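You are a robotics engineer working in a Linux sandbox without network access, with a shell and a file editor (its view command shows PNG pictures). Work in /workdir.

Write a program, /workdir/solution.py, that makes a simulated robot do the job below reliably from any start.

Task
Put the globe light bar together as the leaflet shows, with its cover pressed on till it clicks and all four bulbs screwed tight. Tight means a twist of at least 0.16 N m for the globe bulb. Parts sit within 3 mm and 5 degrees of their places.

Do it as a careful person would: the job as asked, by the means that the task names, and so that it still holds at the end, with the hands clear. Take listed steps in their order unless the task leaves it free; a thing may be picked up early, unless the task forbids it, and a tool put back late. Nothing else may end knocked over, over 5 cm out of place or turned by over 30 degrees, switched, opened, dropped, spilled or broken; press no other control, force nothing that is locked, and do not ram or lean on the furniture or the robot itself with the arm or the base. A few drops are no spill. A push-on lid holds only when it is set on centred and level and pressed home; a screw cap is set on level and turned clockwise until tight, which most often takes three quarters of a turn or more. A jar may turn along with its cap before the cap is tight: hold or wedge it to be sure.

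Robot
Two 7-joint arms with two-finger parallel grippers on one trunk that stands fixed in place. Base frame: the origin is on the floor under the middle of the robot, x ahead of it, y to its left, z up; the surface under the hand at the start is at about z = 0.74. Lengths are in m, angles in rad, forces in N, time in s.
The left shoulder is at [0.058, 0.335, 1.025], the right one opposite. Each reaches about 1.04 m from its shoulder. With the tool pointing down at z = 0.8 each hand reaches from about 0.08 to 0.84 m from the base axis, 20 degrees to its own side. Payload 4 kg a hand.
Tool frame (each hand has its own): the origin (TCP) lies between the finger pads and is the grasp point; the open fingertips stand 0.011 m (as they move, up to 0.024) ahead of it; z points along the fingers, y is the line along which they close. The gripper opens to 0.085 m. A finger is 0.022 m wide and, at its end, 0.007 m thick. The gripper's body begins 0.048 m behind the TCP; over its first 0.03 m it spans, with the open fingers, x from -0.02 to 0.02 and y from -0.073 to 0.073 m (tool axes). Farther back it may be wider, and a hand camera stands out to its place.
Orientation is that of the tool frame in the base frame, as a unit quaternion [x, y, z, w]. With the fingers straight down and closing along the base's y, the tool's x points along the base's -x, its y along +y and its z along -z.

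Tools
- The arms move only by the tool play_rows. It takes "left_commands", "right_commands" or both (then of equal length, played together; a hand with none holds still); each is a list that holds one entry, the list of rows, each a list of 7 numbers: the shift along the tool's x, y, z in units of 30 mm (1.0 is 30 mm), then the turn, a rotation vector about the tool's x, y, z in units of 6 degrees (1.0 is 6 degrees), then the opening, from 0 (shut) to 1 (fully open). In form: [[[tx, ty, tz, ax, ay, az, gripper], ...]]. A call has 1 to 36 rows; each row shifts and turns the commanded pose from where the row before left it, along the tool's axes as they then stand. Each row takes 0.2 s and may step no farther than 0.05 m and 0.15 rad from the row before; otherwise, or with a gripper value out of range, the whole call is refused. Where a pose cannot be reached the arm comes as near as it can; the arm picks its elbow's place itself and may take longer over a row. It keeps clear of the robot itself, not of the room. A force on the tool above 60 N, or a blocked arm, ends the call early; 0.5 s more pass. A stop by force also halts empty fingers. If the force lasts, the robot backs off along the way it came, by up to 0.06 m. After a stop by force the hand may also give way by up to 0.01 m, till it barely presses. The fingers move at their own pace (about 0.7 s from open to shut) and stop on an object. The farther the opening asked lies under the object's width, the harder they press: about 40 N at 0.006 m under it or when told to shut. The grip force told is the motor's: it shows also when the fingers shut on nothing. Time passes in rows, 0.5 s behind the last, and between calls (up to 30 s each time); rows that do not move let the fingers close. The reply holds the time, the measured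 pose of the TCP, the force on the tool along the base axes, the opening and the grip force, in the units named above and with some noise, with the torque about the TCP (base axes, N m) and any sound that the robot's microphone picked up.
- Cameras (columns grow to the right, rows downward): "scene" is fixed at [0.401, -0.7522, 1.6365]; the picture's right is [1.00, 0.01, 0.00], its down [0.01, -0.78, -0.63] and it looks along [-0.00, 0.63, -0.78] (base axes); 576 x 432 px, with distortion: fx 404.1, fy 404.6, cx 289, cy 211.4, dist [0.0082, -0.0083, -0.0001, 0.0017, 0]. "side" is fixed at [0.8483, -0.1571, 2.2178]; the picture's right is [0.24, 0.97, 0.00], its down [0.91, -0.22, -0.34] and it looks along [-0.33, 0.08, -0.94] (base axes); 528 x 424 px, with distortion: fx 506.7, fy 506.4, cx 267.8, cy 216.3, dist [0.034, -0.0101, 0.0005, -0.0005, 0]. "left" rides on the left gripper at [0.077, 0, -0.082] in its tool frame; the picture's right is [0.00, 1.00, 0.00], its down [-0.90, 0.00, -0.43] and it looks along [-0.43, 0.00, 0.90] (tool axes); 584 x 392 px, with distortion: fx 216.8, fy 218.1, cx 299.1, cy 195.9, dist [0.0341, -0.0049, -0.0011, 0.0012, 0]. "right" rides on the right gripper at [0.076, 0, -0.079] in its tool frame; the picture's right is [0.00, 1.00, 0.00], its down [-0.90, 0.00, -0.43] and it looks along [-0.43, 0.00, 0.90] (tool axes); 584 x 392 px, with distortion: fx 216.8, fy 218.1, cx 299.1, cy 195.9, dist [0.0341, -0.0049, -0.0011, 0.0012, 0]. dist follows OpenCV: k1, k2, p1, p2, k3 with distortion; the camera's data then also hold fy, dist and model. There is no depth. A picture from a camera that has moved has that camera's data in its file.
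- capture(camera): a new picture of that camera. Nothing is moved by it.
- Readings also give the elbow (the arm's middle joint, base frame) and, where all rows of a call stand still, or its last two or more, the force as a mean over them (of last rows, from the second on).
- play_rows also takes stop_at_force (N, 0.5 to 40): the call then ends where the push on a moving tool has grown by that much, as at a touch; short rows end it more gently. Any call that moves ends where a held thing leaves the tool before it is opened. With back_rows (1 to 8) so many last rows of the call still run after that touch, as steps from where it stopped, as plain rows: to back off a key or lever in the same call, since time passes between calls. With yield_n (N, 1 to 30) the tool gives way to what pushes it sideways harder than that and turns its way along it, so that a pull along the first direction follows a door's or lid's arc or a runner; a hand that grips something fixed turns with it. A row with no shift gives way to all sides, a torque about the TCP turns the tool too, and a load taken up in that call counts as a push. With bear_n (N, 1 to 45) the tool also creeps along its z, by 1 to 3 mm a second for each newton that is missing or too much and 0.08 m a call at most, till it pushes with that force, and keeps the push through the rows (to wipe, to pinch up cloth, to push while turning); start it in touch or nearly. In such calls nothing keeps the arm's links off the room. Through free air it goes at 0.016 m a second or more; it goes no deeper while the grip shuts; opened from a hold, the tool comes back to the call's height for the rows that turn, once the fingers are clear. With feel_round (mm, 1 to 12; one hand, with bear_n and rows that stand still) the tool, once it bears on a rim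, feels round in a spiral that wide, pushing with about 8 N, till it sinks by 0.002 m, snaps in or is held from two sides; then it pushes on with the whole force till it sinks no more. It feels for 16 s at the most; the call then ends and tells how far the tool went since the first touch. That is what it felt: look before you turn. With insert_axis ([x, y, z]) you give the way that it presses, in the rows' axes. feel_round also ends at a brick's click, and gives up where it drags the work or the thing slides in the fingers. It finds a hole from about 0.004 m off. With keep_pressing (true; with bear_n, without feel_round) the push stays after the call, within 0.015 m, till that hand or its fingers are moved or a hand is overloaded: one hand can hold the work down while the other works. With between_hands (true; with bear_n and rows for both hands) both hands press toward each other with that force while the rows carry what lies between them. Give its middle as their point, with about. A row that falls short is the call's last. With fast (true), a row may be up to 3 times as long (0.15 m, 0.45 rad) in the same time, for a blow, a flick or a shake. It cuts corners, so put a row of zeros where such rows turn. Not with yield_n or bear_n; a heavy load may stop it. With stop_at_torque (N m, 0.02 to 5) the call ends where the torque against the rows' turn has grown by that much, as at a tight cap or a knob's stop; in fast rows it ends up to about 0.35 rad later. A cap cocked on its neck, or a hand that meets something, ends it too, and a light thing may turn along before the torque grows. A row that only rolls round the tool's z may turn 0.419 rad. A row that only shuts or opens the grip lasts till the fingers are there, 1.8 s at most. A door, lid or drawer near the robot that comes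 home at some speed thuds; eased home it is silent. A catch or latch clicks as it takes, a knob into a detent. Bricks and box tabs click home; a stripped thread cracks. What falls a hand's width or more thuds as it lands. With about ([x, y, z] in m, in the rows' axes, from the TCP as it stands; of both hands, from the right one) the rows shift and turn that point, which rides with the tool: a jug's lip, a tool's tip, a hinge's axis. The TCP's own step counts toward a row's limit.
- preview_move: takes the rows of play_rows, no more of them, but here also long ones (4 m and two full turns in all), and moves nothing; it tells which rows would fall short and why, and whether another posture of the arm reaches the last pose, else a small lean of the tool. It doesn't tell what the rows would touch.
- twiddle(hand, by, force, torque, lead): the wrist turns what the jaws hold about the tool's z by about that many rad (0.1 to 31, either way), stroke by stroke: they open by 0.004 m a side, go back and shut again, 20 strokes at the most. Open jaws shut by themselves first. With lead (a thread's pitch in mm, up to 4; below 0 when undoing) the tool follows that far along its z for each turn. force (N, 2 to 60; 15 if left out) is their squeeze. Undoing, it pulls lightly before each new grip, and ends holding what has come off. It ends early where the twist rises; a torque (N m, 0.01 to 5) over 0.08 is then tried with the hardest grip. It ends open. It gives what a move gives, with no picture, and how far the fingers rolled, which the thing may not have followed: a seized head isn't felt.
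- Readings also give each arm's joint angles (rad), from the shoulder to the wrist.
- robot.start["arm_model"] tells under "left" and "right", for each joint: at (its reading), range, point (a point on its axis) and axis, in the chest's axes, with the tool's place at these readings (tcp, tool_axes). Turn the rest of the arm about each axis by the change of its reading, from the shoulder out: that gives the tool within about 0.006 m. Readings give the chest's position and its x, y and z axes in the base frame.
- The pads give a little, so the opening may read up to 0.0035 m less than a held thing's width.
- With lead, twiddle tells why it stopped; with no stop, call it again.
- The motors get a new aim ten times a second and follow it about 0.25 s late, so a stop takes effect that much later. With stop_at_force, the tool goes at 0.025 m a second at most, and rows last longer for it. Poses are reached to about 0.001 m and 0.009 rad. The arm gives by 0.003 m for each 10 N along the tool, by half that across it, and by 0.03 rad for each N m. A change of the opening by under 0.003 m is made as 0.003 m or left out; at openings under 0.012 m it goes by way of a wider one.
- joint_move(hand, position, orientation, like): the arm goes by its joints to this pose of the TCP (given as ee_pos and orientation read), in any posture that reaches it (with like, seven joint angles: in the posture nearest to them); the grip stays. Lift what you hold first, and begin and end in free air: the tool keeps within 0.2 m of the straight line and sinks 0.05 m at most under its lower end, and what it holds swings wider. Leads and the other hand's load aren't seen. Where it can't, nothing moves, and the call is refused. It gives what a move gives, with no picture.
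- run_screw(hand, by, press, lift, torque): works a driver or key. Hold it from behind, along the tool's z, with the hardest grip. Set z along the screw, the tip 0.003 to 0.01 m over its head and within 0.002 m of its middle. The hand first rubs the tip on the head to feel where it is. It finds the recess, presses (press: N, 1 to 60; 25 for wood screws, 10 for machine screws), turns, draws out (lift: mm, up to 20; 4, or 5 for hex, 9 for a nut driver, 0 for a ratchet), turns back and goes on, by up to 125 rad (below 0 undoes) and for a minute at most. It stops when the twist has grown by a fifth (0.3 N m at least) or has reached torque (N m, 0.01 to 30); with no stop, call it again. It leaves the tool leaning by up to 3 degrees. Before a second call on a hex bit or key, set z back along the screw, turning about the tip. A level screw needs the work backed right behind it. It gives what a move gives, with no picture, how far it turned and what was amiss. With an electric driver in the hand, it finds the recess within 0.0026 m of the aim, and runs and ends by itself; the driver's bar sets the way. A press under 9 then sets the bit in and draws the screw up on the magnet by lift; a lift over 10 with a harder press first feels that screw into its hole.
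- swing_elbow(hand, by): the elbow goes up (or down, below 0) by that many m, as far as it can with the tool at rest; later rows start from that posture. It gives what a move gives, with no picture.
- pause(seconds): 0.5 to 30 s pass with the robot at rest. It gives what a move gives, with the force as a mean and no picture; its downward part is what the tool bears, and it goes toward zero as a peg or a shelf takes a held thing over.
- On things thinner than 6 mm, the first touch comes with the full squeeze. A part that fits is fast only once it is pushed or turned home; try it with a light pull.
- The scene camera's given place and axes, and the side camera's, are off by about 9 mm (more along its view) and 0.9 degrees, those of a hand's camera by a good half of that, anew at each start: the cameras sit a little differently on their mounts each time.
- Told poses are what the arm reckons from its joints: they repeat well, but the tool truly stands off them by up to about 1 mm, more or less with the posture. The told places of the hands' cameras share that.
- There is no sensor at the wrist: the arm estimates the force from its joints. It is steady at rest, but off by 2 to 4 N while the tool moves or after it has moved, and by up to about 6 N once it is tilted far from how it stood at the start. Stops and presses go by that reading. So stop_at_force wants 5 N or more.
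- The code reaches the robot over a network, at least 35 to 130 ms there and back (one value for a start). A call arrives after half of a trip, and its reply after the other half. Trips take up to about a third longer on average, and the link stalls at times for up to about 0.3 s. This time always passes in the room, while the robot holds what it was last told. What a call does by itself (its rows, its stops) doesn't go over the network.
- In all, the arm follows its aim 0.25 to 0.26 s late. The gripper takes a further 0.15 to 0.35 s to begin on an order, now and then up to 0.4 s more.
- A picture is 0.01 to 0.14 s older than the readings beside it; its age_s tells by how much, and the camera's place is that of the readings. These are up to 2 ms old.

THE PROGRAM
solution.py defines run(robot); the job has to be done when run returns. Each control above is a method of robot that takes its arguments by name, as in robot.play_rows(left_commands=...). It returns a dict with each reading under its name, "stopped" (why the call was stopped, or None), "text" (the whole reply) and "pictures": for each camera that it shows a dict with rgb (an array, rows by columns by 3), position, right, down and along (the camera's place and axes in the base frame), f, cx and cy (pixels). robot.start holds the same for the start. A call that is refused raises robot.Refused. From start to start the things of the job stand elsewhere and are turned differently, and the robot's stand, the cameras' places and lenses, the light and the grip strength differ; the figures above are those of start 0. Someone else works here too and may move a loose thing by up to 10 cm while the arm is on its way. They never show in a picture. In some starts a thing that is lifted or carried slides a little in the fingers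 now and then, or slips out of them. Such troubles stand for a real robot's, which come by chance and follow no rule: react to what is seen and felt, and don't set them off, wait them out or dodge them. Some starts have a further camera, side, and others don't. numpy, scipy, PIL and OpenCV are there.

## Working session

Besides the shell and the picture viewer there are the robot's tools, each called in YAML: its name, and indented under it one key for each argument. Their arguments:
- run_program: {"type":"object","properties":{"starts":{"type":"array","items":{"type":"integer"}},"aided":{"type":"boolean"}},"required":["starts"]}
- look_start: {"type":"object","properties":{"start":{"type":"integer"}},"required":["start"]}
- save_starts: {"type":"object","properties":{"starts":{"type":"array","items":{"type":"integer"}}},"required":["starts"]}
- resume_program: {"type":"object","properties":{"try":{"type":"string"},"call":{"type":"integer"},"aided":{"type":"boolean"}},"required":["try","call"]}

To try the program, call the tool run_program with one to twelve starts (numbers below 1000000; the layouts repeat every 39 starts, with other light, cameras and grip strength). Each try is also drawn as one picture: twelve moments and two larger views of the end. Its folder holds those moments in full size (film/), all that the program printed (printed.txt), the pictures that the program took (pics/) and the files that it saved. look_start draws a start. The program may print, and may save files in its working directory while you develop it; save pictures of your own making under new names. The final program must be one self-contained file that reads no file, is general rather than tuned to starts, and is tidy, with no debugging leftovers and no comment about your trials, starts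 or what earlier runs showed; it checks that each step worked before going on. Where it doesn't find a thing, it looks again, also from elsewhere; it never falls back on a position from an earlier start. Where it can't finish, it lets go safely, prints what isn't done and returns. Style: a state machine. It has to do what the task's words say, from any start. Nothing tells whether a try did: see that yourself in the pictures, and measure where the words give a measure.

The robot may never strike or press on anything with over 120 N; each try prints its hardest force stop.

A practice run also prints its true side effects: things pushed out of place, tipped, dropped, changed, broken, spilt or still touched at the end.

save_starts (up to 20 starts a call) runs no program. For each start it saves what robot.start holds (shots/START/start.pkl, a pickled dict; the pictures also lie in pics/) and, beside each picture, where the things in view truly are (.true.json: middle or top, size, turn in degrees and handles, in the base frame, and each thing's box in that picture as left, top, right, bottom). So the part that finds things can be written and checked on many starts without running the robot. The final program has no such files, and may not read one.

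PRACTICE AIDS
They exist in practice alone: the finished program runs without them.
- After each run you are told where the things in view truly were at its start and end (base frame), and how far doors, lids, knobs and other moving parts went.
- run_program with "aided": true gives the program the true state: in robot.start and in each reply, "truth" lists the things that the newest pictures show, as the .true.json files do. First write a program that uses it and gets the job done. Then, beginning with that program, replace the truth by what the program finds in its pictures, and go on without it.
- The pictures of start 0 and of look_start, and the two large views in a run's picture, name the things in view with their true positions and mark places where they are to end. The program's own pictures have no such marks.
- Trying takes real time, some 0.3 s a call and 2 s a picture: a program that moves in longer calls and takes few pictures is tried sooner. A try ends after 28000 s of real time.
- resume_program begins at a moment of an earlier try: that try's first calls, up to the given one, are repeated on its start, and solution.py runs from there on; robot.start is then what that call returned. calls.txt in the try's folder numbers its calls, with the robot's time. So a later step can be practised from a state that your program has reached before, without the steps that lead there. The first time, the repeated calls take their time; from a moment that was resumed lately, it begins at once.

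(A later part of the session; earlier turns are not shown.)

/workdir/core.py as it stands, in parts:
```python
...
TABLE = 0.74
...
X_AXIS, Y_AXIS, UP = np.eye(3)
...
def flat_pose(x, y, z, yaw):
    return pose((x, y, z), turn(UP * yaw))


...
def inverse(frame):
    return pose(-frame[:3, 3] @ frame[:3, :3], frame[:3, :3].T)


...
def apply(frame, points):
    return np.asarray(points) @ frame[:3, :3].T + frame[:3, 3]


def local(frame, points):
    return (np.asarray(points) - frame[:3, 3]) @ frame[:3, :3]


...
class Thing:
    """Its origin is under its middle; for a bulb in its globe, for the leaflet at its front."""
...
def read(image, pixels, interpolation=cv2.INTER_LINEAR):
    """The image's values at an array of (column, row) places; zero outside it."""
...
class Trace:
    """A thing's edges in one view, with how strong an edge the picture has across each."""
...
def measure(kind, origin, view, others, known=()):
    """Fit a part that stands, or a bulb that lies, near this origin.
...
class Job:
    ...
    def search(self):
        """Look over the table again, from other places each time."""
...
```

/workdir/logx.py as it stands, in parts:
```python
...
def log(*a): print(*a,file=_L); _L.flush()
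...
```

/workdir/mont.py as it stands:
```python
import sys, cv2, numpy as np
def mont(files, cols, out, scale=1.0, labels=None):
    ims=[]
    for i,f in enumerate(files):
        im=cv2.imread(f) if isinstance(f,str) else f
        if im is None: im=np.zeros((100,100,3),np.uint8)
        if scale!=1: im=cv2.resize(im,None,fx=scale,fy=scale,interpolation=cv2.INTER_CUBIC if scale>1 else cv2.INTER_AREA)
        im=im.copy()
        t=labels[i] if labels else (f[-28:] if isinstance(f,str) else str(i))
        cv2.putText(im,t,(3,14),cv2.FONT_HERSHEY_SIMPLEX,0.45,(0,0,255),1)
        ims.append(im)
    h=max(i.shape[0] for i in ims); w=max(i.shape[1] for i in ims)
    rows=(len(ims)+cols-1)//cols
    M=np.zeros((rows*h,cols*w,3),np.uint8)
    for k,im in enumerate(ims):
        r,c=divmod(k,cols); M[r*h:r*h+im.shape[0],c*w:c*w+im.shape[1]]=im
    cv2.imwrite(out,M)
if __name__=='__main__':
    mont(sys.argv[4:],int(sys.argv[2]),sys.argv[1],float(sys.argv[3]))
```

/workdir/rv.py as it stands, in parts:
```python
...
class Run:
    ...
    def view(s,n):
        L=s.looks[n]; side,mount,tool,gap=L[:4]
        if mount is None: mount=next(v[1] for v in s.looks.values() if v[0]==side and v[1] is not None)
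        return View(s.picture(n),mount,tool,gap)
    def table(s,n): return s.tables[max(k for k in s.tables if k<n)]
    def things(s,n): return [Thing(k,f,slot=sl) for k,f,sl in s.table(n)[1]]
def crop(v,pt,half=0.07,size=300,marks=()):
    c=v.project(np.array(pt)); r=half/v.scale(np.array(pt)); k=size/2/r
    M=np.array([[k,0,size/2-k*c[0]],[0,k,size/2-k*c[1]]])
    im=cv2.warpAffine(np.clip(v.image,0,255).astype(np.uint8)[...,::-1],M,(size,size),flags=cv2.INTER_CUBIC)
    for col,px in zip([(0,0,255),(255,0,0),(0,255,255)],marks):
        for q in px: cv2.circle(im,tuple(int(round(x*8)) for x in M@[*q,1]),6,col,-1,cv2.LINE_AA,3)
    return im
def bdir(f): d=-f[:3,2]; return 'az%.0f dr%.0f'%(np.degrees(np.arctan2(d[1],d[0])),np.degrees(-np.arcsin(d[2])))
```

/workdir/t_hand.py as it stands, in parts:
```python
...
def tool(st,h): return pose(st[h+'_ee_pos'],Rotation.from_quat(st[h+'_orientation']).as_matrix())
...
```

View /workdir/v/m2.png

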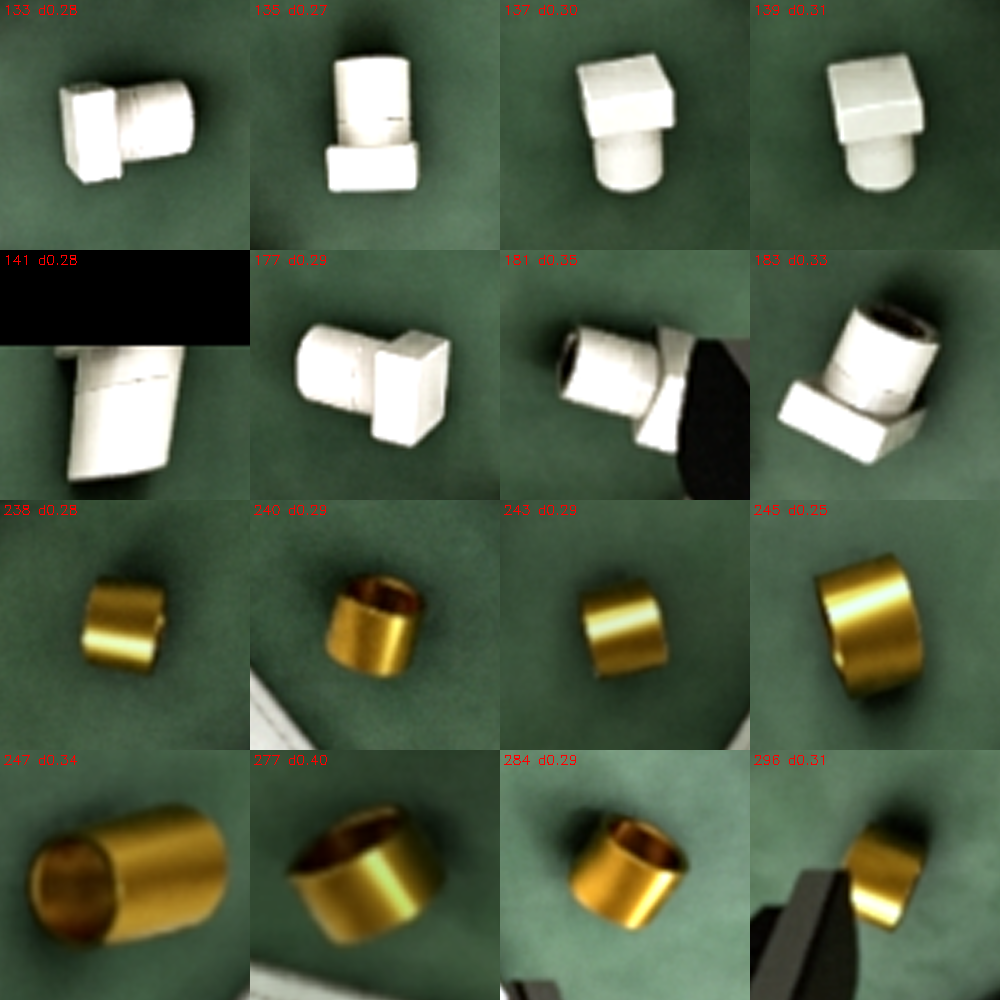

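```bash
cd /workdir && cat > t_load.py <<'E'
import re,glob,sys,numpy as np,collections
D=collections.defaultdict(list)
for f in sorted(glob.glob('runs/%s*/log.txt'%sys.argv[1])):
    L=open(f).read().split('\n')
    for i,l in enumerate(L):
        if 'truth-est' in l:
            w=l.split(); q=[float(x.split()[3][1:]) for x in L[i-2:i]]
            D[w[1]].append((q[0],q[1],*map(float,w[2:5]),f[5:-8],L[i-3].split()[0]))
for k,v in D.items():
    a=np.array([x[:5] for x in v]); print(k,len(v),'q pct',np.percentile(a[:,0],[0,5,25,50,90]).round(2),'slid-firm',np.percentile(a[:,1]-a[:,0],[5,50,95,100]).round(2),'mean',a[:,2:].mean(0).round(2),'sd',a[:,2:].std(0).round(2))
    print('   low:',[(x[5][9:],x[6],x[0],x[1]) for x in sorted(v)[:8]])
E
python3 t_load.py 016; cat > t_ly.py <<'E'
from rv import *
ims=[];lab=[]
r=Run('016_start3')
for n in (154,157,173,176,192,195,209,222):
    if n not in r.looks: continue
    v=r.view(n); st,th,pl=r.table(n); f=v.tool@inverse(pl[2])
    ims.append(crop(v,apply(f,UP*.013),.035,330,[Trace('sleeve',f,v,(),3).pixels])); lab.append(str(n))
mont(ims,3,'v/m2.png',1,lab)
E
python3 t_ly.py
```

```text
holder 91 q pct [0.35 0.57 0.69 0.76 0.85] slid-firm [0.   0.02 0.08 0.42] mean [ 0.41  0.38 -0.26] sd [0.85 1.03 0.42]
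   low: [('11', '#127', 0.35, 0.77), ('10', '#110', 0.45, 0.51), ('10', '#113', 0.49, 0.56), ('5', '#98', 0.5, 0.56), ('5', '#79', 0.56, 0.59), ('8', '#81', 0.59, 0.57), ('5', '#139', 0.62, 0.61), ('3', '#86', 0.62, 0.63)]
cover 22 q pct [0.5  0.7  0.76 0.82 0.87] slid-firm [0.   0.02 0.12 0.36] mean [ 0.43  0.35 -0.52] sd [0.95 1.17 0.38]
   low: [('15', '#146', 0.5, 0.86), ('11', '#145', 0.7, 0.76), ('11', '#148', 0.74, 0.75), ('10', '#136', 0.74, 0.79), ('8', '#173', 0.75, 0.77), ('8', '#170', 0.76, 0.79), ('9', '#139', 0.77, 0.89), ('3', '#132', 0.8, 0.82)]
sleeve 80 q pct [0.23 0.33 0.59 0.65 0.76] slid-firm [-0.08  0.01  0.07  0.12] mean [ 0.3   0.29 -0.38] sd [1.11 1.07 0.83]
   low: [('3', '#195', 0.23, 0.32), ('3', '#223', 0.23, 0.34), ('3', '#192', 0.25, 0.37), ('3', '#209', 0.27, 0.34), ('3', '#246', 0.33, 0.31), ('3', '#243', 0.36, 0.37), ('5', '#245', 0.5, 0.51), ('15', '#242', 0.51, 0.51)]
bulb 90 q pct [0.16 0.26 0.37 0.53 0.7 ] slid-firm [-0.02  0.03  0.19  0.33] mean [ 0.38  0.16 -0.51] sd [0.73 0.99 1.1 ]
   low: [('11', '#43', 0.16, 0.49), ('3', '#267', 0.22, 0.27), ('14', '#281', 0.25, 0.38), ('10', '#285', 0.26, 0.27), ('3', '#297', 0.26, 0.38), ('5', '#378', 0.27, 0.27), ('6', '#370', 0.27, 0.31), ('6', '#341', 0.28, 0.37)]
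```

View /workdir/v/m2.png

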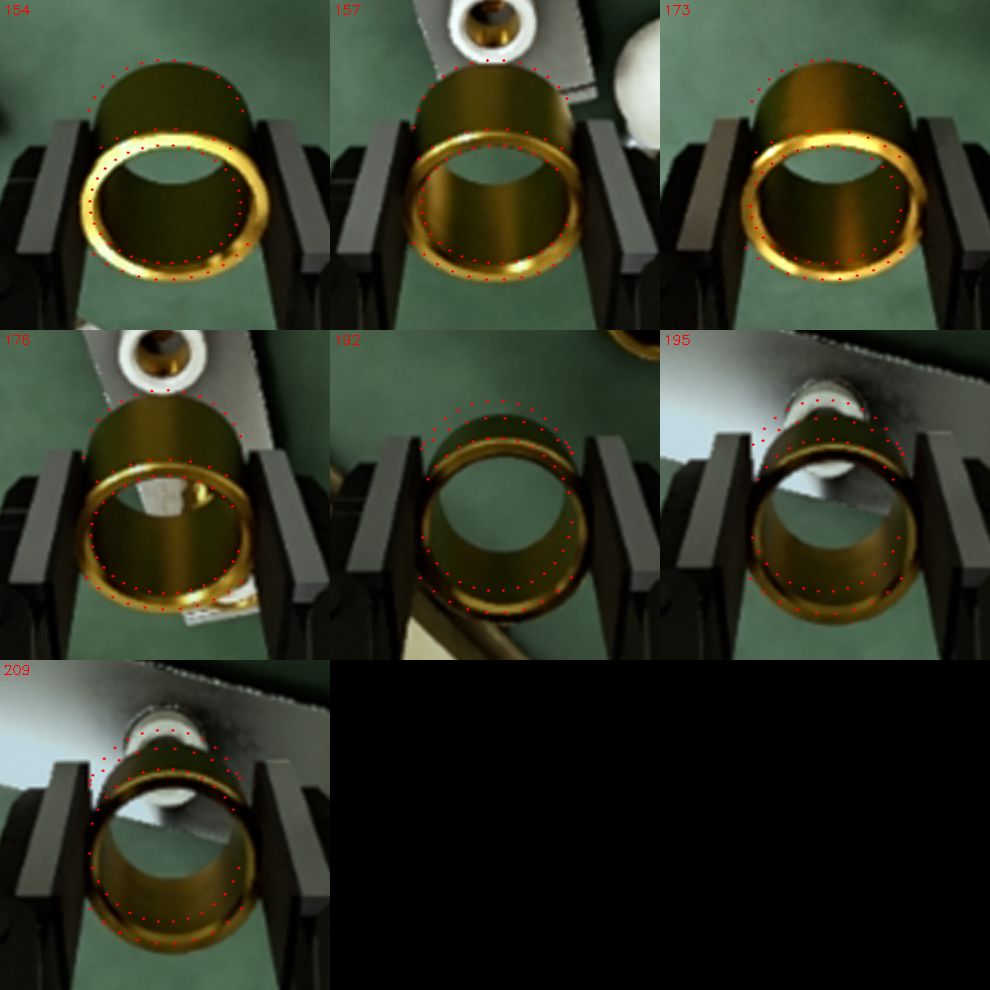

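```bash
cd /workdir && python3 - <<'E'
import re,glob
for f in sorted(glob.glob('runs/016*/log.txt')):
    prev={}
    for l in open(f):
        m=re.search(r'#(\d+) ([lr]) .* (f-?\d+ t\d+) .*J \[(.*?)\]',l)
        if m:
            J=eval(m.group(4)); fl=abs(J[0])>1.6 or J[1]<-0.0
            if fl!=prev.get(m.group(2),False): print(f[5:-8],l[:130].strip())
            prev[m.group(2)]=fl
E
grep -n "#314 " -A36 runs/016_start3/log.txt | grep -v "fit <" | cut -c1-200; grep "reach #7[1-3]" runs/016_start3/log.txt | cut -c1-200
```

```text
016_start10 #242 r play9 t384 2.9s 463.0 -414.6 771.7 f-13 t18 F [-2.1, -0.9, 1.3] gap 62.4 J [-1.784, 0.318, 1.723] {'stop_at_force': 8.0}
016_start10 #244 r play5 t388 1.5s 462.8 -415.2 832.7 f-13 t18 F [0.2, 0.2, -1.6] gap 49.6 J [-1.14, 0.367, 1.107]
016_start13 #236 l play9 t344 3.6s 384.0 481.0 772.0 f64 t18 F [2.0, 0.4, 1.2] gap 62.5 J [-0.508, -0.024, -0.36] {'stop_at_force': 8.0}
016_start13 #238 l play5 t347 2.4s 383.8 480.7 832.5 f64 t18 F [-0.3, 1.6, -0.4] gap 49.6 J [-0.421, 0.234, -0.393]
016_start13 #336 l play2 t768 0.6s 585.0 197.1 817.5 f-15 t29 F [1.1, 2.5, 1.3] gap 62.5 J [-0.34, -0.019, 0.435]
016_start13 #338 l play3 t770 0.7s 585.2 197.9 857.7 f-15 t29 F [1.0, 0.3, -0.4] gap 62.5 J [-0.344, 0.105, 0.415]
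016_start14 #282 l play3 t534 1.3s 581.9 90.0 865.3 f-169 t51 F [0.9, -0.1, -3.8] gap 49.7 J [0.583, -0.089, 1.45]
016_start14 #286 l play5 t540 1.1s 580.8 90.2 913.3 f-169 t51 F [0.4, 0.2, -4.9] gap 58.1 J [0.654, 0.033, 1.491]
016_start14 #345 r play21 t827 4.0s 582.6 -96.9 912.1 f180 t52 F [1.8, 1.9, 0.3] gap 49.7 J [0.241, -0.237, 2.121]
016_start14 #355 r play11 t840 1.6s 585.6 -99.2 885.2 f150 t0 F [-1.0, -0.7, -0.3] gap 67.9 J [-0.131, 1.14, 2.3]
016_start15 #264 r play4 t395 1.5s 532.8 -190.4 864.1 f163 t41 F [2.2, -2.0, -0.4] gap 49.6 J [1.723, 0.726, 0.682]
016_start15 #269 r play5 t403 1.2s 532.9 -190.6 913.7 f164 t41 F [1.9, -2.8, 0.4] gap 57.6 J [1.491, 0.702, 0.955]
016_start5 #255 r play24 t377 5.3s 647.8 -228.5 849.6 f-0 t43 F [-1.9, 1.8, 0.0] gap 62.4 J [0.684, -0.363, -1.121]
016_start5 #264 r play21 t390 5.0s 687.4 -146.6 915.5 f-92 t26 F [-1.6, 0.2, 0.9] gap 49.6 J [-0.145, 1.206, -1.7]
016_start5 #298 l play9 t541 1.4s 603.3 480.7 770.9 f-19 t35 F [-0.5, -0.1, 1.1] gap 62.4 J [-0.169, -0.005, 1.103] {'stop_at_force': 8.0}
016_start5 #300 l play4 t545 1.2s 603.4 481.1 831.0 f-19 t35 F [-0.8, 0.7, 0.9] gap 49.6 J [-0.194, 0.133, 1.052]
016_start6 #304 l play2 t462 0.9s 385.0 184.6 806.2 f-11 t18 F [-1.6, 2.5, -0.1] gap 62.4 J [0.531, -0.04, -0.808]
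016_start6 #307 l play4 t467 1.5s 385.2 185.0 830.6 f-11 t18 F [0.8, 0.8, -1.5] gap 49.6 J [0.567, 0.087, -0.84]
016_start6 #368 r play16 t757 5.0s 484.0 -90.9 913.7 f169 t52 F [0.8, -1.3, 1.1] gap 49.6 J [1.691, 1.239, 0.574]
016_start6 #379 r play12 t772 1.7s 488.8 -94.1 885.4 f135 t0 F [1.1, 0.0, 1.4] gap 67.6 J [0.721, 1.162, 1.265]
016_start6 #415 l play25 t916 8.2s 480.2 1.5 913.4 f-177 t52 F [0.6, 1.1, -1.3] gap 49.6 J [1.642, 1.094, 0.672]
016_start6 #425 l play11 t930 1.7s 487.0 2.9 884.9 f-150 t0 F [-0.3, 0.7, -1.2] gap 67.6 J [0.606, 1.171, 1.518]
016_start8 #354 l play2 t705 0.6s 594.2 378.3 810.6 f34 t35 F [-1.3, 0.4, 0.5] gap 61.9 J [-0.162, -0.047, -0.599]
016_start8 #361 l play18 t716 3.2s 640.5 100.5 914.3 f63 t35 F [0.8, -0.2, -1.2] gap 49.6 J [-0.78, 1.627, -1.045]
016_start9 #318 l play23 t759 2.8s 616.5 496.4 849.9 f-6 t43 F [0.6, -2.4, 2.7] gap 62.0 J [-0.894, -0.286, 1.691]
711:   #314 preview 0.6s every row is in reach
712:== reach #314 real 935 right bulb 426.9 -631.3 765.0 y-162.5 t69.0 slot None cost 4.3 goal 264.1 -656.2 765.0 y-117.5 t69.0
713-   #315 r play14 t652 1.8s 433.1 -633.5 857.0 f15 t29 F [-3.7, 2.2, 1.1] gap 62.6 J [0.11, 1.6, 0.853]   
714-   #316 capture right
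723-   #317 r play2 t654 0.8s 432.6 -633.7 857.5 f14 t29 F [-3.9, 3.0, 0.4] gap 62.6 J [0.106, 1.602, 0.85]   
724-== choose #317 real 939
725-   loose: b 427 -631; b 715 -112
726-   #318 preview 0.2s every row is in reach
727-== reach #318 real 939 right bulb 427.1 -631.4 765.0 y148.3 t71.3 slot None cost 1.8 goal 264.1 -656.2 765.0 y-121.7 t69.0
728-   #319 r play14 t658 2.0s 427.9 -633.1 852.2 f-60 t14 F [-0.8, 1.3, 1.8] gap 62.6 J [-0.274, 1.21, -0.096]   
729-   #320 capture right
734-   #321 r play2 t659 0.7s 428.0 -633.3 852.1 f-60 t14 F [-1.5, 2.5, 1.1] gap 62.6 J [-0.267, 1.218, -0.106]   
735-== choose #321 real 943
736-   loose: b 427 -631; b 715 -112
737-   #322 preview 0.7s every row is in reach
738-== reach #322 real 944 right bulb 426.9 -631.3 765.0 y-164.5 t69.0 slot None cost 4.3 goal 264.1 -656.2 765.0 y-119.5 t69.0
739-   #323 r play14 t663 1.9s 433.4 -633.6 857.4 f15 t29 F [-3.1, 1.6, -0.4] gap 62.6 J [0.11, 1.597, 0.85]   
740-   #324 capture right
== reach #715 real 1480 right bulb 426.9 -631.7 765.0 y148.2 t71.4 slot None cost 2.0 goal 264.1 -656.2 765.0 y-121.8 t69.0
== reach #720 real 1487 right bulb 426.8 -631.2 765.0 y-164.6 t69.0 slot None cost 4.3 goal 264.1 -656.2 765.0 y-119.6 t69.0
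== reach #724 real 1491 right bulb 427.1 -631.9 765.0 y146.8 t71.3 slot None cost 1.8 goal 264.1 -656.2 765.0 y-123.2 t69.0
== reach #728 real 1496 right bulb 426.6 -631.3 765.0 y-164.5 t69.0 slot None cost 4.3 goal 264.1 -656.2 765.0 y-119.5 t69.0
== reach #732 real 1499 right bulb 426.9 -631.5 765.0 y148.5 t71.4 slot None cost 1.8 goal 264.1 -656.2 765.0 y-121.5 t69.0
== reach #736 real 1504 right bulb 427.1 -631.4 765.0 y-165.1 t69.0 slot None cost 4.3 goal 264.1 -656.2 765.0 y-120.1 t69.0
```

```bash
cd /workdir && cat > t_ly.py <<'E'
from rv import *
ims=[];lab=[]
r=Run('016_start3')
for n in (316,320,387,391,395,399):
    v=r.view(n); st,th,pl=r.table(n); f=pl[1]; o=[x for x in r.things(n) if np.linalg.norm(x.point-f[:3,3])>.004]
    m=measure('bulb',f[:3,3],v,o,[Thing('bulb',f)])
    ims.append(crop(v,f[:3,3],.085,330,[Trace('bulb',m.frame,v,o,3).pixels])); lab.append('%d %s q%.2f n%d'%(n,bdir(m.frame),m.quality,m.count))
mont(ims,3,'v/m2.png',1,lab)
E
python3 t_ly.py; cat t_bulb.py; cat tab.py
```

```text
from rv import *
import time
def cases(runs):
    out=[]
    for d in runs:
        r=Run(d)
        picks=[(k,t[2][1]) for k,t in r.tables.items() if t[0]=='carry' and t[2][0]=='bulb']
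        if d=='015_start5':
            a,dr=np.radians(28),np.radians(-11); picks.append((200,bulb_frame(np.array([.633,.073,.765]),np.array([np.cos(a)*np.cos(dr),np.sin(a)*np.cos(dr),-np.sin(dr)]))))
        for k,f in picks:
            for n in r.looks:
                if n>=k or n<33: continue
                th=r.things(n); mine=[t for t in th if t.kind=='bulb' and np.linalg.norm(t.point-f[:3,3])<0.008]
                if not mine or r.table(n)[0] in('carry','insert','put_down'): continue
                tool=r.looks[n][2]
                if np.linalg.norm(tool[:3,3]-f[:3,3])>0.24: continue
                v=r.view(n); others=[t for t in th if t not in mine]
                if v.shows(f[:3,3]+0.02*spokes(4),others).all(): out.append((d,n,f,others))
    return out
if __name__=='__main__':
    import os
    if not os.path.exists('v/bcases.pkl'): pickle.dump(cases(['015_start2','015_start3','015_start5','015_start7']),open('v/bcases.pkl','wb'))
    C=pickle.load(open('v/bcases.pkl','rb')); R={}; bad=[];ims=[];lab=[];t0=time.time()
    for d,n,f,others in C:
        r=R.setdefault(d,None) or Run(d); R[d]=r; v=r.view(n)
        m=measure("bulb",f[:3,3]+(.0007,-.0007,0),v,others)
        e=np.degrees(np.arccos(np.clip(m.frame[:3,2]@f[:3,2],-1,1)))
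        if e>12:
            ims.append(crop(v,f[:3,3],0.06,200,marks=[Trace('bulb',m.frame,v,others,3).pixels])); lab.append('%s %d e%.0f q%.2f'%(d[-1],n,e,m.quality))
    print(len(C),'bad',len(ims),'t',(time.time()-t0)/len(C))
    if ims: mont(ims[:30],6,'v/m2.png',1,lab)
import json,glob,pickle,numpy as np
def things(s):
    T={}
    for f in glob.glob(f'shots/{s}/pics/*.true.json'):
        for t in json.load(open(f))['things']:
            T[(t['name'],tuple(t['centre']))]=t
    return list(T.values())
if __name__=='__main__':
  for s in range(39):
    st=pickle.load(open(f'shots/{s}/start.pkl','rb'))
    print('==',s,st['left_ee_pos'],st['left_orientation'],st['right_ee_pos'],st['right_orientation'],st['chest position'],list(st['pictures']), st['pictures']['left']['f'])
    T=things(s)
    for n in sorted(set(t['name'] for t in T)):
        L=[t for t in T if t['name']==n]
        print('  ',n[:9],set(tuple(t['size']) for t in L),' '.join(f"({t['centre'][0]:.3f},{t['centre'][1]:.3f},{t['centre'][2]:.3f} {t['yaw']:.0f}/{t['tilt']})" for t in L))
```

View /workdir/v/m2.png

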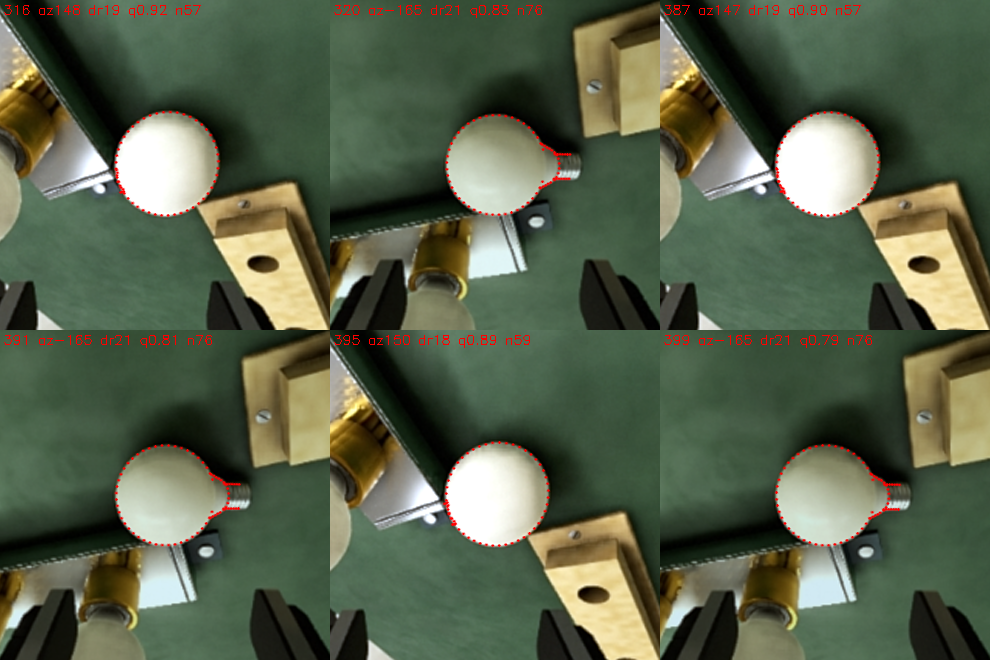

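```bash
cd /workdir && python3 - <<'E'
from tab import *
from core import *
import collections
D=collections.defaultdict(list)
for s in range(39):
    T=things(s); b=[t for t in T if 'bar' in t['name'] or 'channel' in t['name']]
    if s==0: print(sorted(set(t['name'] for t in T)))
    b=b[0]; yaw=np.radians(-135 if abs(abs(b['yaw'])%90-45)<5 else -90); F=flat_pose(*b['centre'][:2],TABLE,yaw)
    for t in T: D[t['name']].append([*local(F,t['centre']),*t['size']])
for k,v in D.items():
    a=np.array(v); print(k,len(a),'|u|',np.abs(a[:,0]).min().round(2),np.abs(a[:,0]).max().round(2),'v',a[:,1].min().round(2),a[:,1].max().round(2),'size',a[:,3:].max(0))
E
python3 - <<'E'
import glob
for f in sorted(glob.glob('/workdir/runs/016*/log.txt')):
    L=open(f).read().split('\n'); st=''
    for i,l in enumerate(L):
        if l.startswith('=='): st=l.split()[1]
        if 'truth-est' in l:
            q=[float(x.split()[3][1:]) for x in L[i-2:i]]
            if q[1]>q[0]+.1: print(f[18:-8],st,L[i-3].split()[0],q,L[i-1].split(None,2)[2],'|',l.split(None,2)[2][:40])
E
```

```text
['brass sleeve', 'chrome cover', 'globe bulb', 'light bar leaflet', 'porcelain lampholder']
start10 carry #338 [0.66, 0.77] bulb q0.77 n56 d 1.1 0.5 -1.0 r [-0.1 -2.1 -0.8] | -0.1 -0.6 -1.3 tilt 69 est 67 yaw -81.0 
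start11 carry #41 [0.35, 0.45] bulb q0.45 n54 d -1.8 0.1 -0.5 r [0.  3.5 1.2] | 0.9 0.4 -0.4 tilt 69 est 69 yaw -179.0 e
start11 put_down #43 [0.16, 0.49] bulb q0.49 n52 d -1.7 0.1 -3.3 r [-0.  -3.5  3.6] | 0.3 -0.9 2.1 tilt 65 est 69 yaw 46.0 est
start11 carry #103 [0.7, 0.8] holder q0.80 n70 d -0.6 -0.6 1.6 r [ 0.2 -0.1  0.2] | 1.1 1.5 -1.4 tilt 0 est 0 yaw 81.0 est 8
start11 insert #127 [0.35, 0.77] holder q0.77 n72 d 2.0 -0.2 3.3 r [0.1 0.  0. ] | 0.4 -0.8 -0.5 tilt 0 est 0 yaw -90.0 est
start13 insert #317 [0.34, 0.45] bulb q0.45 n56 d 0.2 -0.3 -1.3 r [ 0.1  2.2 -4.4] | -0.3 0.4 -1.8 tilt 1 est 0 yaw 133.0 est
start14 insert #281 [0.25, 0.38] bulb q0.38 n56 d 2.1 -0.2 0.3 r [ 0.   1.2 -1.5] | 1.0 -0.2 0.3 tilt 1 est 0 yaw -169.0 est
start14 carry #316 [0.53, 0.77] bulb q0.77 n58 d 2.5 -0.0 0.6 r [ 0.1 -1.4 -2. ] | 0.4 0.6 -1.3 tilt 69 est 68 yaw -1.0 est
start15 insert #146 [0.5, 0.86] cover q0.86 n83 d -1.0 0.0 -0.3 r [-0.  -3.4  0. ] | 1.0 -0.6 -1.0 tilt 3 est 3 yaw 90.0 est 
start15 insert #263 [0.36, 0.51] bulb q0.51 n58 d -1.4 0.1 -1.5 r [ 0.  -1.7 -0.5] | 1.2 0.0 -1.5 tilt 0 est 2 yaw 163.0 est 
start3 carry #192 [0.25, 0.37] sleeve q0.37 n63 d -2.9 0.7 -0.7 r [-0.  -0.1  0. ] | -2.8 -0.5 -2.6 tilt 2 est 0 yaw 165.0 es
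start3 insert #223 [0.23, 0.34] sleeve q0.34 n62 d -2.0 0.3 -1.8 r [-0.  -1.8 -0. ] | -3.5 2.6 -4.0 tilt 3 est 0 yaw 135.0 est
start3 insert #297 [0.26, 0.38] bulb q0.38 n55 d 0.8 -0.3 -2.0 r [ 0.1  2.9 -2.9] | -0.3 0.3 -1.5 tilt 0 est 0 yaw -102.0 es
start3 put_down #349 [0.32, 0.59] bulb q0.59 n39 d 3.1 0.1 0.4 r [-0.   1.9  2.2] | 1.0 1.9 -0.3 tilt 69 est 67 yaw 71.0 est
start5 insert #266 [0.36, 0.52] bulb q0.52 n60 d 0.4 0.9 2.1 r [-0.3  3.8  4.3] | 0.9 0.2 -1.2 tilt 2 est 4 yaw -125.0 est
start5 insert #304 [0.37, 0.49] bulb q0.49 n57 d -0.4 0.0 -0.6 r [-0.1  2.5  2.5] | 0.6 0.9 -0.2 tilt 1 est 0 yaw -123.0 est
start8 carry #315 [0.41, 0.63] bulb q0.63 n57 d 2.0 0.1 1.2 r [-0.  -1.8  1.3] | 0.4 -0.1 -0.5 tilt 69 est 67 yaw 21.0 es
start9 insert #139 [0.77, 0.89] cover q0.89 n76 d -0.7 -0.4 0.2 r [-0.  -1.2  0.1] | 1.2 -0.1 -0.9 tilt 2 est 1 yaw -90.0 est
start9 carry #243 [0.54, 0.76] bulb q0.76 n58 d 1.9 -0.1 0.9 r [ 0.1 -1.  -1.8] | 1.5 -0.1 -0.5 tilt 69 est 68 yaw 161.0 e
start9 insert #299 [0.28, 0.41] bulb q0.41 n56 d 2.4 0.2 -3.1 r [-0.   3.9  0.3] | 0.5 0.8 -0.7 tilt 2 est 0 yaw 158.0 est Traceback (most recent call last):
  File "<stdin>", line 8, in <module>
IndexError: list index out of range
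```

```bash
cd /workdir && cp -r src src_016 && python3 - <<'E'
from rv import *
import glob
# parts known at each first choose, and any phantom (no truth within 2 cm)
for d in sorted(glob.glob('runs/016*')):
    try: r=Run(d)
    except Exception as e: print(d,e); continue
    ph=set()
    for k,(st,th,pl) in r.tables.items():
        if st!='choose': continue
        bar=th[0][1]
        for kind in('holder','sleeve','bulb'):
            L=[f for kk,f,s in th if kk==kind]
            if len(L)>4: ph|={(kind,*np.round(local(bar,f[:3,3])[:2],2)) for kk,f,s in th if kk==kind and s is None}
    print(d[5:],sorted(ph))
r=Run('016_start3'); v=r.view(499); st,th,pl=r.table(499)
a=cv2.resize(cv2.imread(r.pics[499]),None,fx=1,fy=1)
b=cv2.imread(sorted(glob.glob('shots/3/pics/*scene.png'))[0]); c=cv2.imread(sorted(glob.glob('shots/12/pics/*scene.png'))[0])
k=max(n for n in r.looks if n<497); d=cv2.imread(r.pics[[n for n in r.looks if 444<n<457][-1]])
mont([cv2.resize(x,(576,400)) for x in (a,d,b,c)],2,'v/m2.png',1,['499','search','s3','s12'])
E
```

```text
016_start10 []
016_start11 []
016_start12 []
016_start13 []
016_start14 []
016_start15 []
016_start3 [('bulb', np.float64(0.19), np.float64(0.06)), ('bulb', np.float64(0.46), np.float64(0.48)), ('bulb', np.float64(0.47), np.float64(0.4))]
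016_start4 []
016_start5 []
016_start6 []
016_start8 []
016_start9 []
```

View /workdir/v/m2.png

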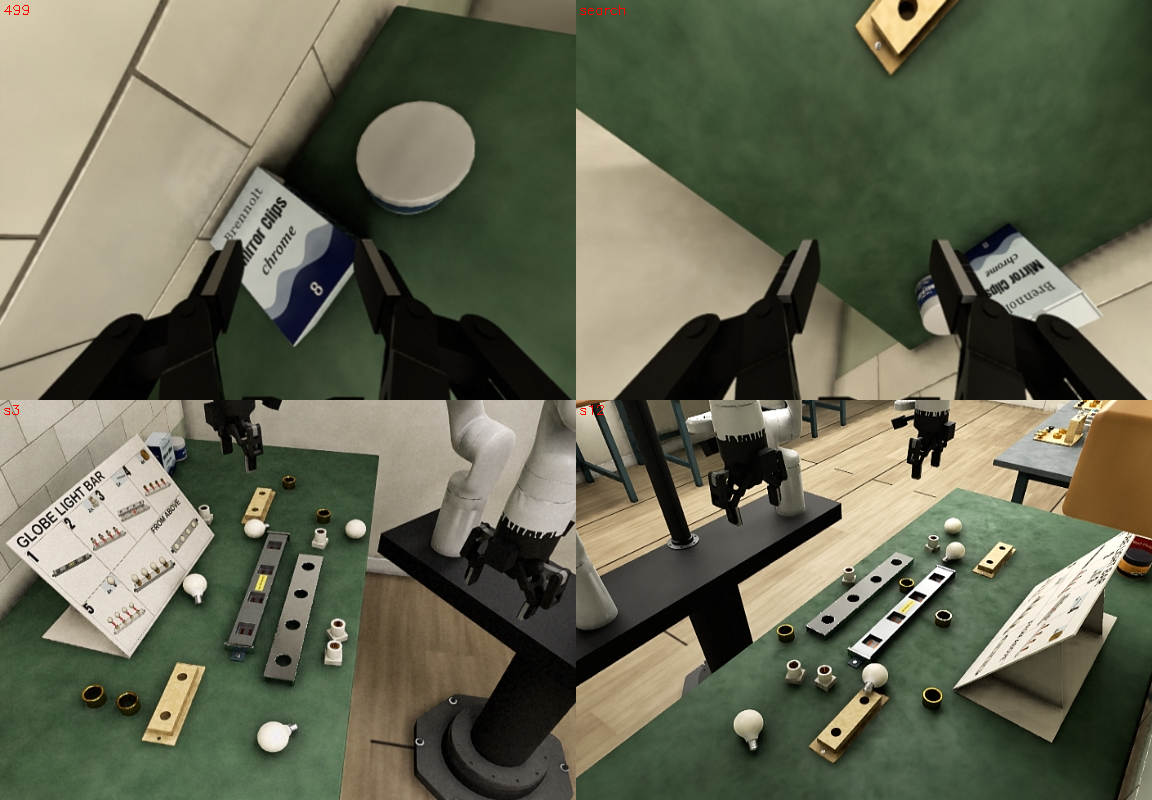

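```bash
cd /workdir && sed -n '/#318 /,$p' runs/016_start9/log.txt | grep " l " | cut -c1-120 | awk 'NR<=40 && NR%2==1'; tail -3 runs/016_start9/calls.txt; cat > solution.py <<'E'
import numpy as np
from scipy.spatial.transform import Rotation as R
def run(robot):
    s=robot.start; J=s['left_joint angles']; print(list(s), J, s['left_ee_pos'])
    q=(R.from_rotvec([0,0,-2.0])*R.from_matrix(np.diag([1.,-1,-1]))).as_quat()
    for z in (1.04,1.12):
        try:
            r=robot.joint_move(hand='left',position=[0.36,0.38,z],orientation=list(map(float,q)),like=[*J[:4],0,1.3,2.0]); print(r['text']); break
        except robot.Refused as e: print('refused',e)
E
```

```text
   #318 l play23 t759 2.8s 616.5 496.4 849.9 f-6 t43 F [0.6, -2.4, 2.7] gap 62.0 J [-0.894, -0.286, 1.691]   
   #322 l play19 t765 2.3s 621.7 491.6 851.0 f112 t34 F [-0.8, 0.8, 0.0] gap 62.0 J [-2.264, -1.494, 0.82]   
   #326 l play2 t768 0.7s 622.0 492.2 804.7 f112 t35 F [-1.8, 0.0, 1.4] gap 62.0 J [-2.241, -1.435, 0.775]   
   #328 l play1 t772 1.3s 622.4 492.7 771.0 f112 t35 F [0.0, 0.6, 1.5] gap 49.6 J [-2.224, -1.391, 0.744]   
   #331 l play21 t779 3.6s 535.6 145.4 914.5 f101 t34 F [-0.7, -0.2, 1.7] gap 49.6 J [-2.676, -0.693, 0.81]   
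   #334 l play3 t781 0.9s 535.9 145.5 866.1 f101 t34 F [-1.9, 0.4, 1.8] gap 49.6 J [-2.606, -0.59, 0.799]   
   #336 l play4 t784 1.0s 536.0 145.9 850.1 f101 t34 F [1.2, -1.7, 3.6] gap 49.6 J [-2.576, -0.557, 0.792]   
   #338 l play8 t788 1.9s 536.9 146.2 834.8 f101 t34 F [-0.7, 0.3, 4.1] gap 49.6 J [-2.553, -0.527, 0.791] {'stop_at_for
   #340 l play5 t790 0.8s 536.8 146.2 915.0 f101 t34 F [-0.5, -0.8, 2.6] gap 57.2 J [-2.635, -0.709, 0.777]   
   #344 l play8 t796 1.2s 538.3 142.1 835.6 f75 t0 F [1.2, -0.6, 1.6] gap 68.4 J [-2.328, -1.11, 0.831]   
   #346 l play4 t798 0.8s 537.7 141.4 835.3 f75 t0 F [-0.3, -1.3, 1.3] gap 68.4 J [-2.327, -1.11, 0.829]   
   #348 l twid t904 31.7s 538.7 142.3 831.3 f122 t1 F [1.2, -0.7, 2.5] gap 71.2 J [-2.513, -1.021, 0.143] {'by': 7.339, 
   #351 l play32 t912 3.2s 399.6 325.5 1039.3 f-72 t0 F [1.2, -1.2, 1.8] gap 71.2 J [-2.171, -2.049, 3.061]  left hand o
349 905.7 s play_rows
350 905.8 s capture
351 911.7 s play_rows
```

resume_program:
  try: "016_start9"
  call: 351

```text
start 9: the program ran to its end; ended at 930 s after 1 calls; force stops 0; side effects: none; picture: runs/017_start9/film.png
truly, at the start (base frame, m): porcelain lampholder middle [0.478, 0.464, 0.762], turned -151.0 degrees; brass sleeve middle [0.377, 0.362, 0.753], turned -37.0 degrees; porcelain lampholder middle [0.518, 0.301, 0.762], turned 59.0 degrees; brass sleeve middle [0.428, 0.293, 0.753], turned -39.0 degrees; porcelain lampholder middle [0.43, -0.339, 0.762], turned 63.0 degrees; brass sleeve middle [0.482, -0.1, 0.753], turned -24.0 degrees; porcelain lampholder middle [0.52, -0.424, 0.762], turned -26.0 degrees; brass sleeve middle [0.38, -0.23, 0.753], turned -155.0 degrees; chrome cover middle [0.394, 0.064, 0.75], turned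 -93.0 degrees; globe bulb middle [0.63, 0.014, 0.76], turned 112.0 degrees; globe bulb middle [0.615, 0.508, 0.76], turned 112.0 degrees; globe bulb middle [0.606, -0.197, 0.76], turned 113.0 degrees; globe bulb middle [0.485, -0.269, 0.76], turned 178.0 degrees; light bar leaflet middle [0.797, 0.101, 0.873], turned -91.0 degrees
truly, at the end (base frame, m): porcelain lampholder middle [0.538, 0.142, 0.766], turned 180.0 degrees; brass sleeve middle [0.538, 0.143, 0.776], turned -66.0 degrees; porcelain lampholder middle [0.538, 0.047, 0.766], turned 0.0 degrees; brass sleeve middle [0.538, 0.047, 0.776], turned -69.0 degrees; porcelain lampholder middle [0.538, -0.142, 0.766], turned 90.0 degrees; brass sleeve middle [0.538, -0.142, 0.776], turned -25.0 degrees; porcelain lampholder middle [0.538, -0.048, 0.766], turned -2.0 degrees; brass sleeve middle [0.538, -0.047, 0.776], turned -141.0 degrees; chrome cover middle [0.538, 0.0, 0.753], turned -90.0 degrees; globe bulb middle [0.538, 0.047, 0.807], turned 158.0 degrees; globe bulb middle [0.538, 0.142, 0.807], turned 101.0 degrees; globe bulb middle [0.538, -0.048, 0.807], turned 156.0 degrees; globe bulb middle [0.538, -0.142, 0.807], turned 169.0 degrees
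['stopped', 'text', 'time', 'left_ee_pos', 'left_orientation', 'left_wrist_force', 'left_ft_torque', 'left_finger_gap', 'left_grip_force', 'left_joint angles', 'left_elbow', 'left hand out of reach, approached as far as the arm can', 'right_ee_pos', 'right_orientation', 'right_wrist_force', 'right_ft_torque', 'right_finger_gap', 'right_grip_force', 'right_joint angles', 'right_elbow', "left joints allow a turn about the tool's z of", 'chest position', 'chest axes', 'pictures', 'arm_model'] [-0.723, 1.157, -2.211, 1.759, -2.171, -2.049, 3.061] [0.3998, 0.3255, 1.0391]
time: 929.5
left_ee_pos: [0.3596, 0.3802, 1.0399]
left_orientation: [-0.542, 0.841, 0.0, 0.001]
left_wrist_force: [0.7, -0.6, 1.6]
left_ft_torque: [0.03, -0.07, -0.14]
left_finger_gap: 0.0712
left_grip_force: 0.0
left_joint angles: [-1.346, 0.574, -1.794, 1.847, 0.564, 1.456, 1.436]
left_elbow: [0.097, 0.5511, 1.3809]
right_ee_pos: [0.3595, -0.379, 1.0406]
right_orientation: [0.54, 0.842, -0.001, 0.001]
right_wrist_force: [0.4, -0.3, 0.3]
right_ft_torque: [0.15, 0.11, -0.25]
right_finger_gap: 0.0712
right_grip_force: 0.0
right_joint angles: [-0.513, 0.019, -0.354, 1.862, 0.01, 1.26, 2.154]
right_elbow: [0.0619, -0.338, 1.4461]
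chest position: [0.0, 0.0, 1.0249]
chest axes: [[1.0, 0.0, 0.0], [0.0, 1.0, 0.0], [0.0, 0.0, 1.0]]
```

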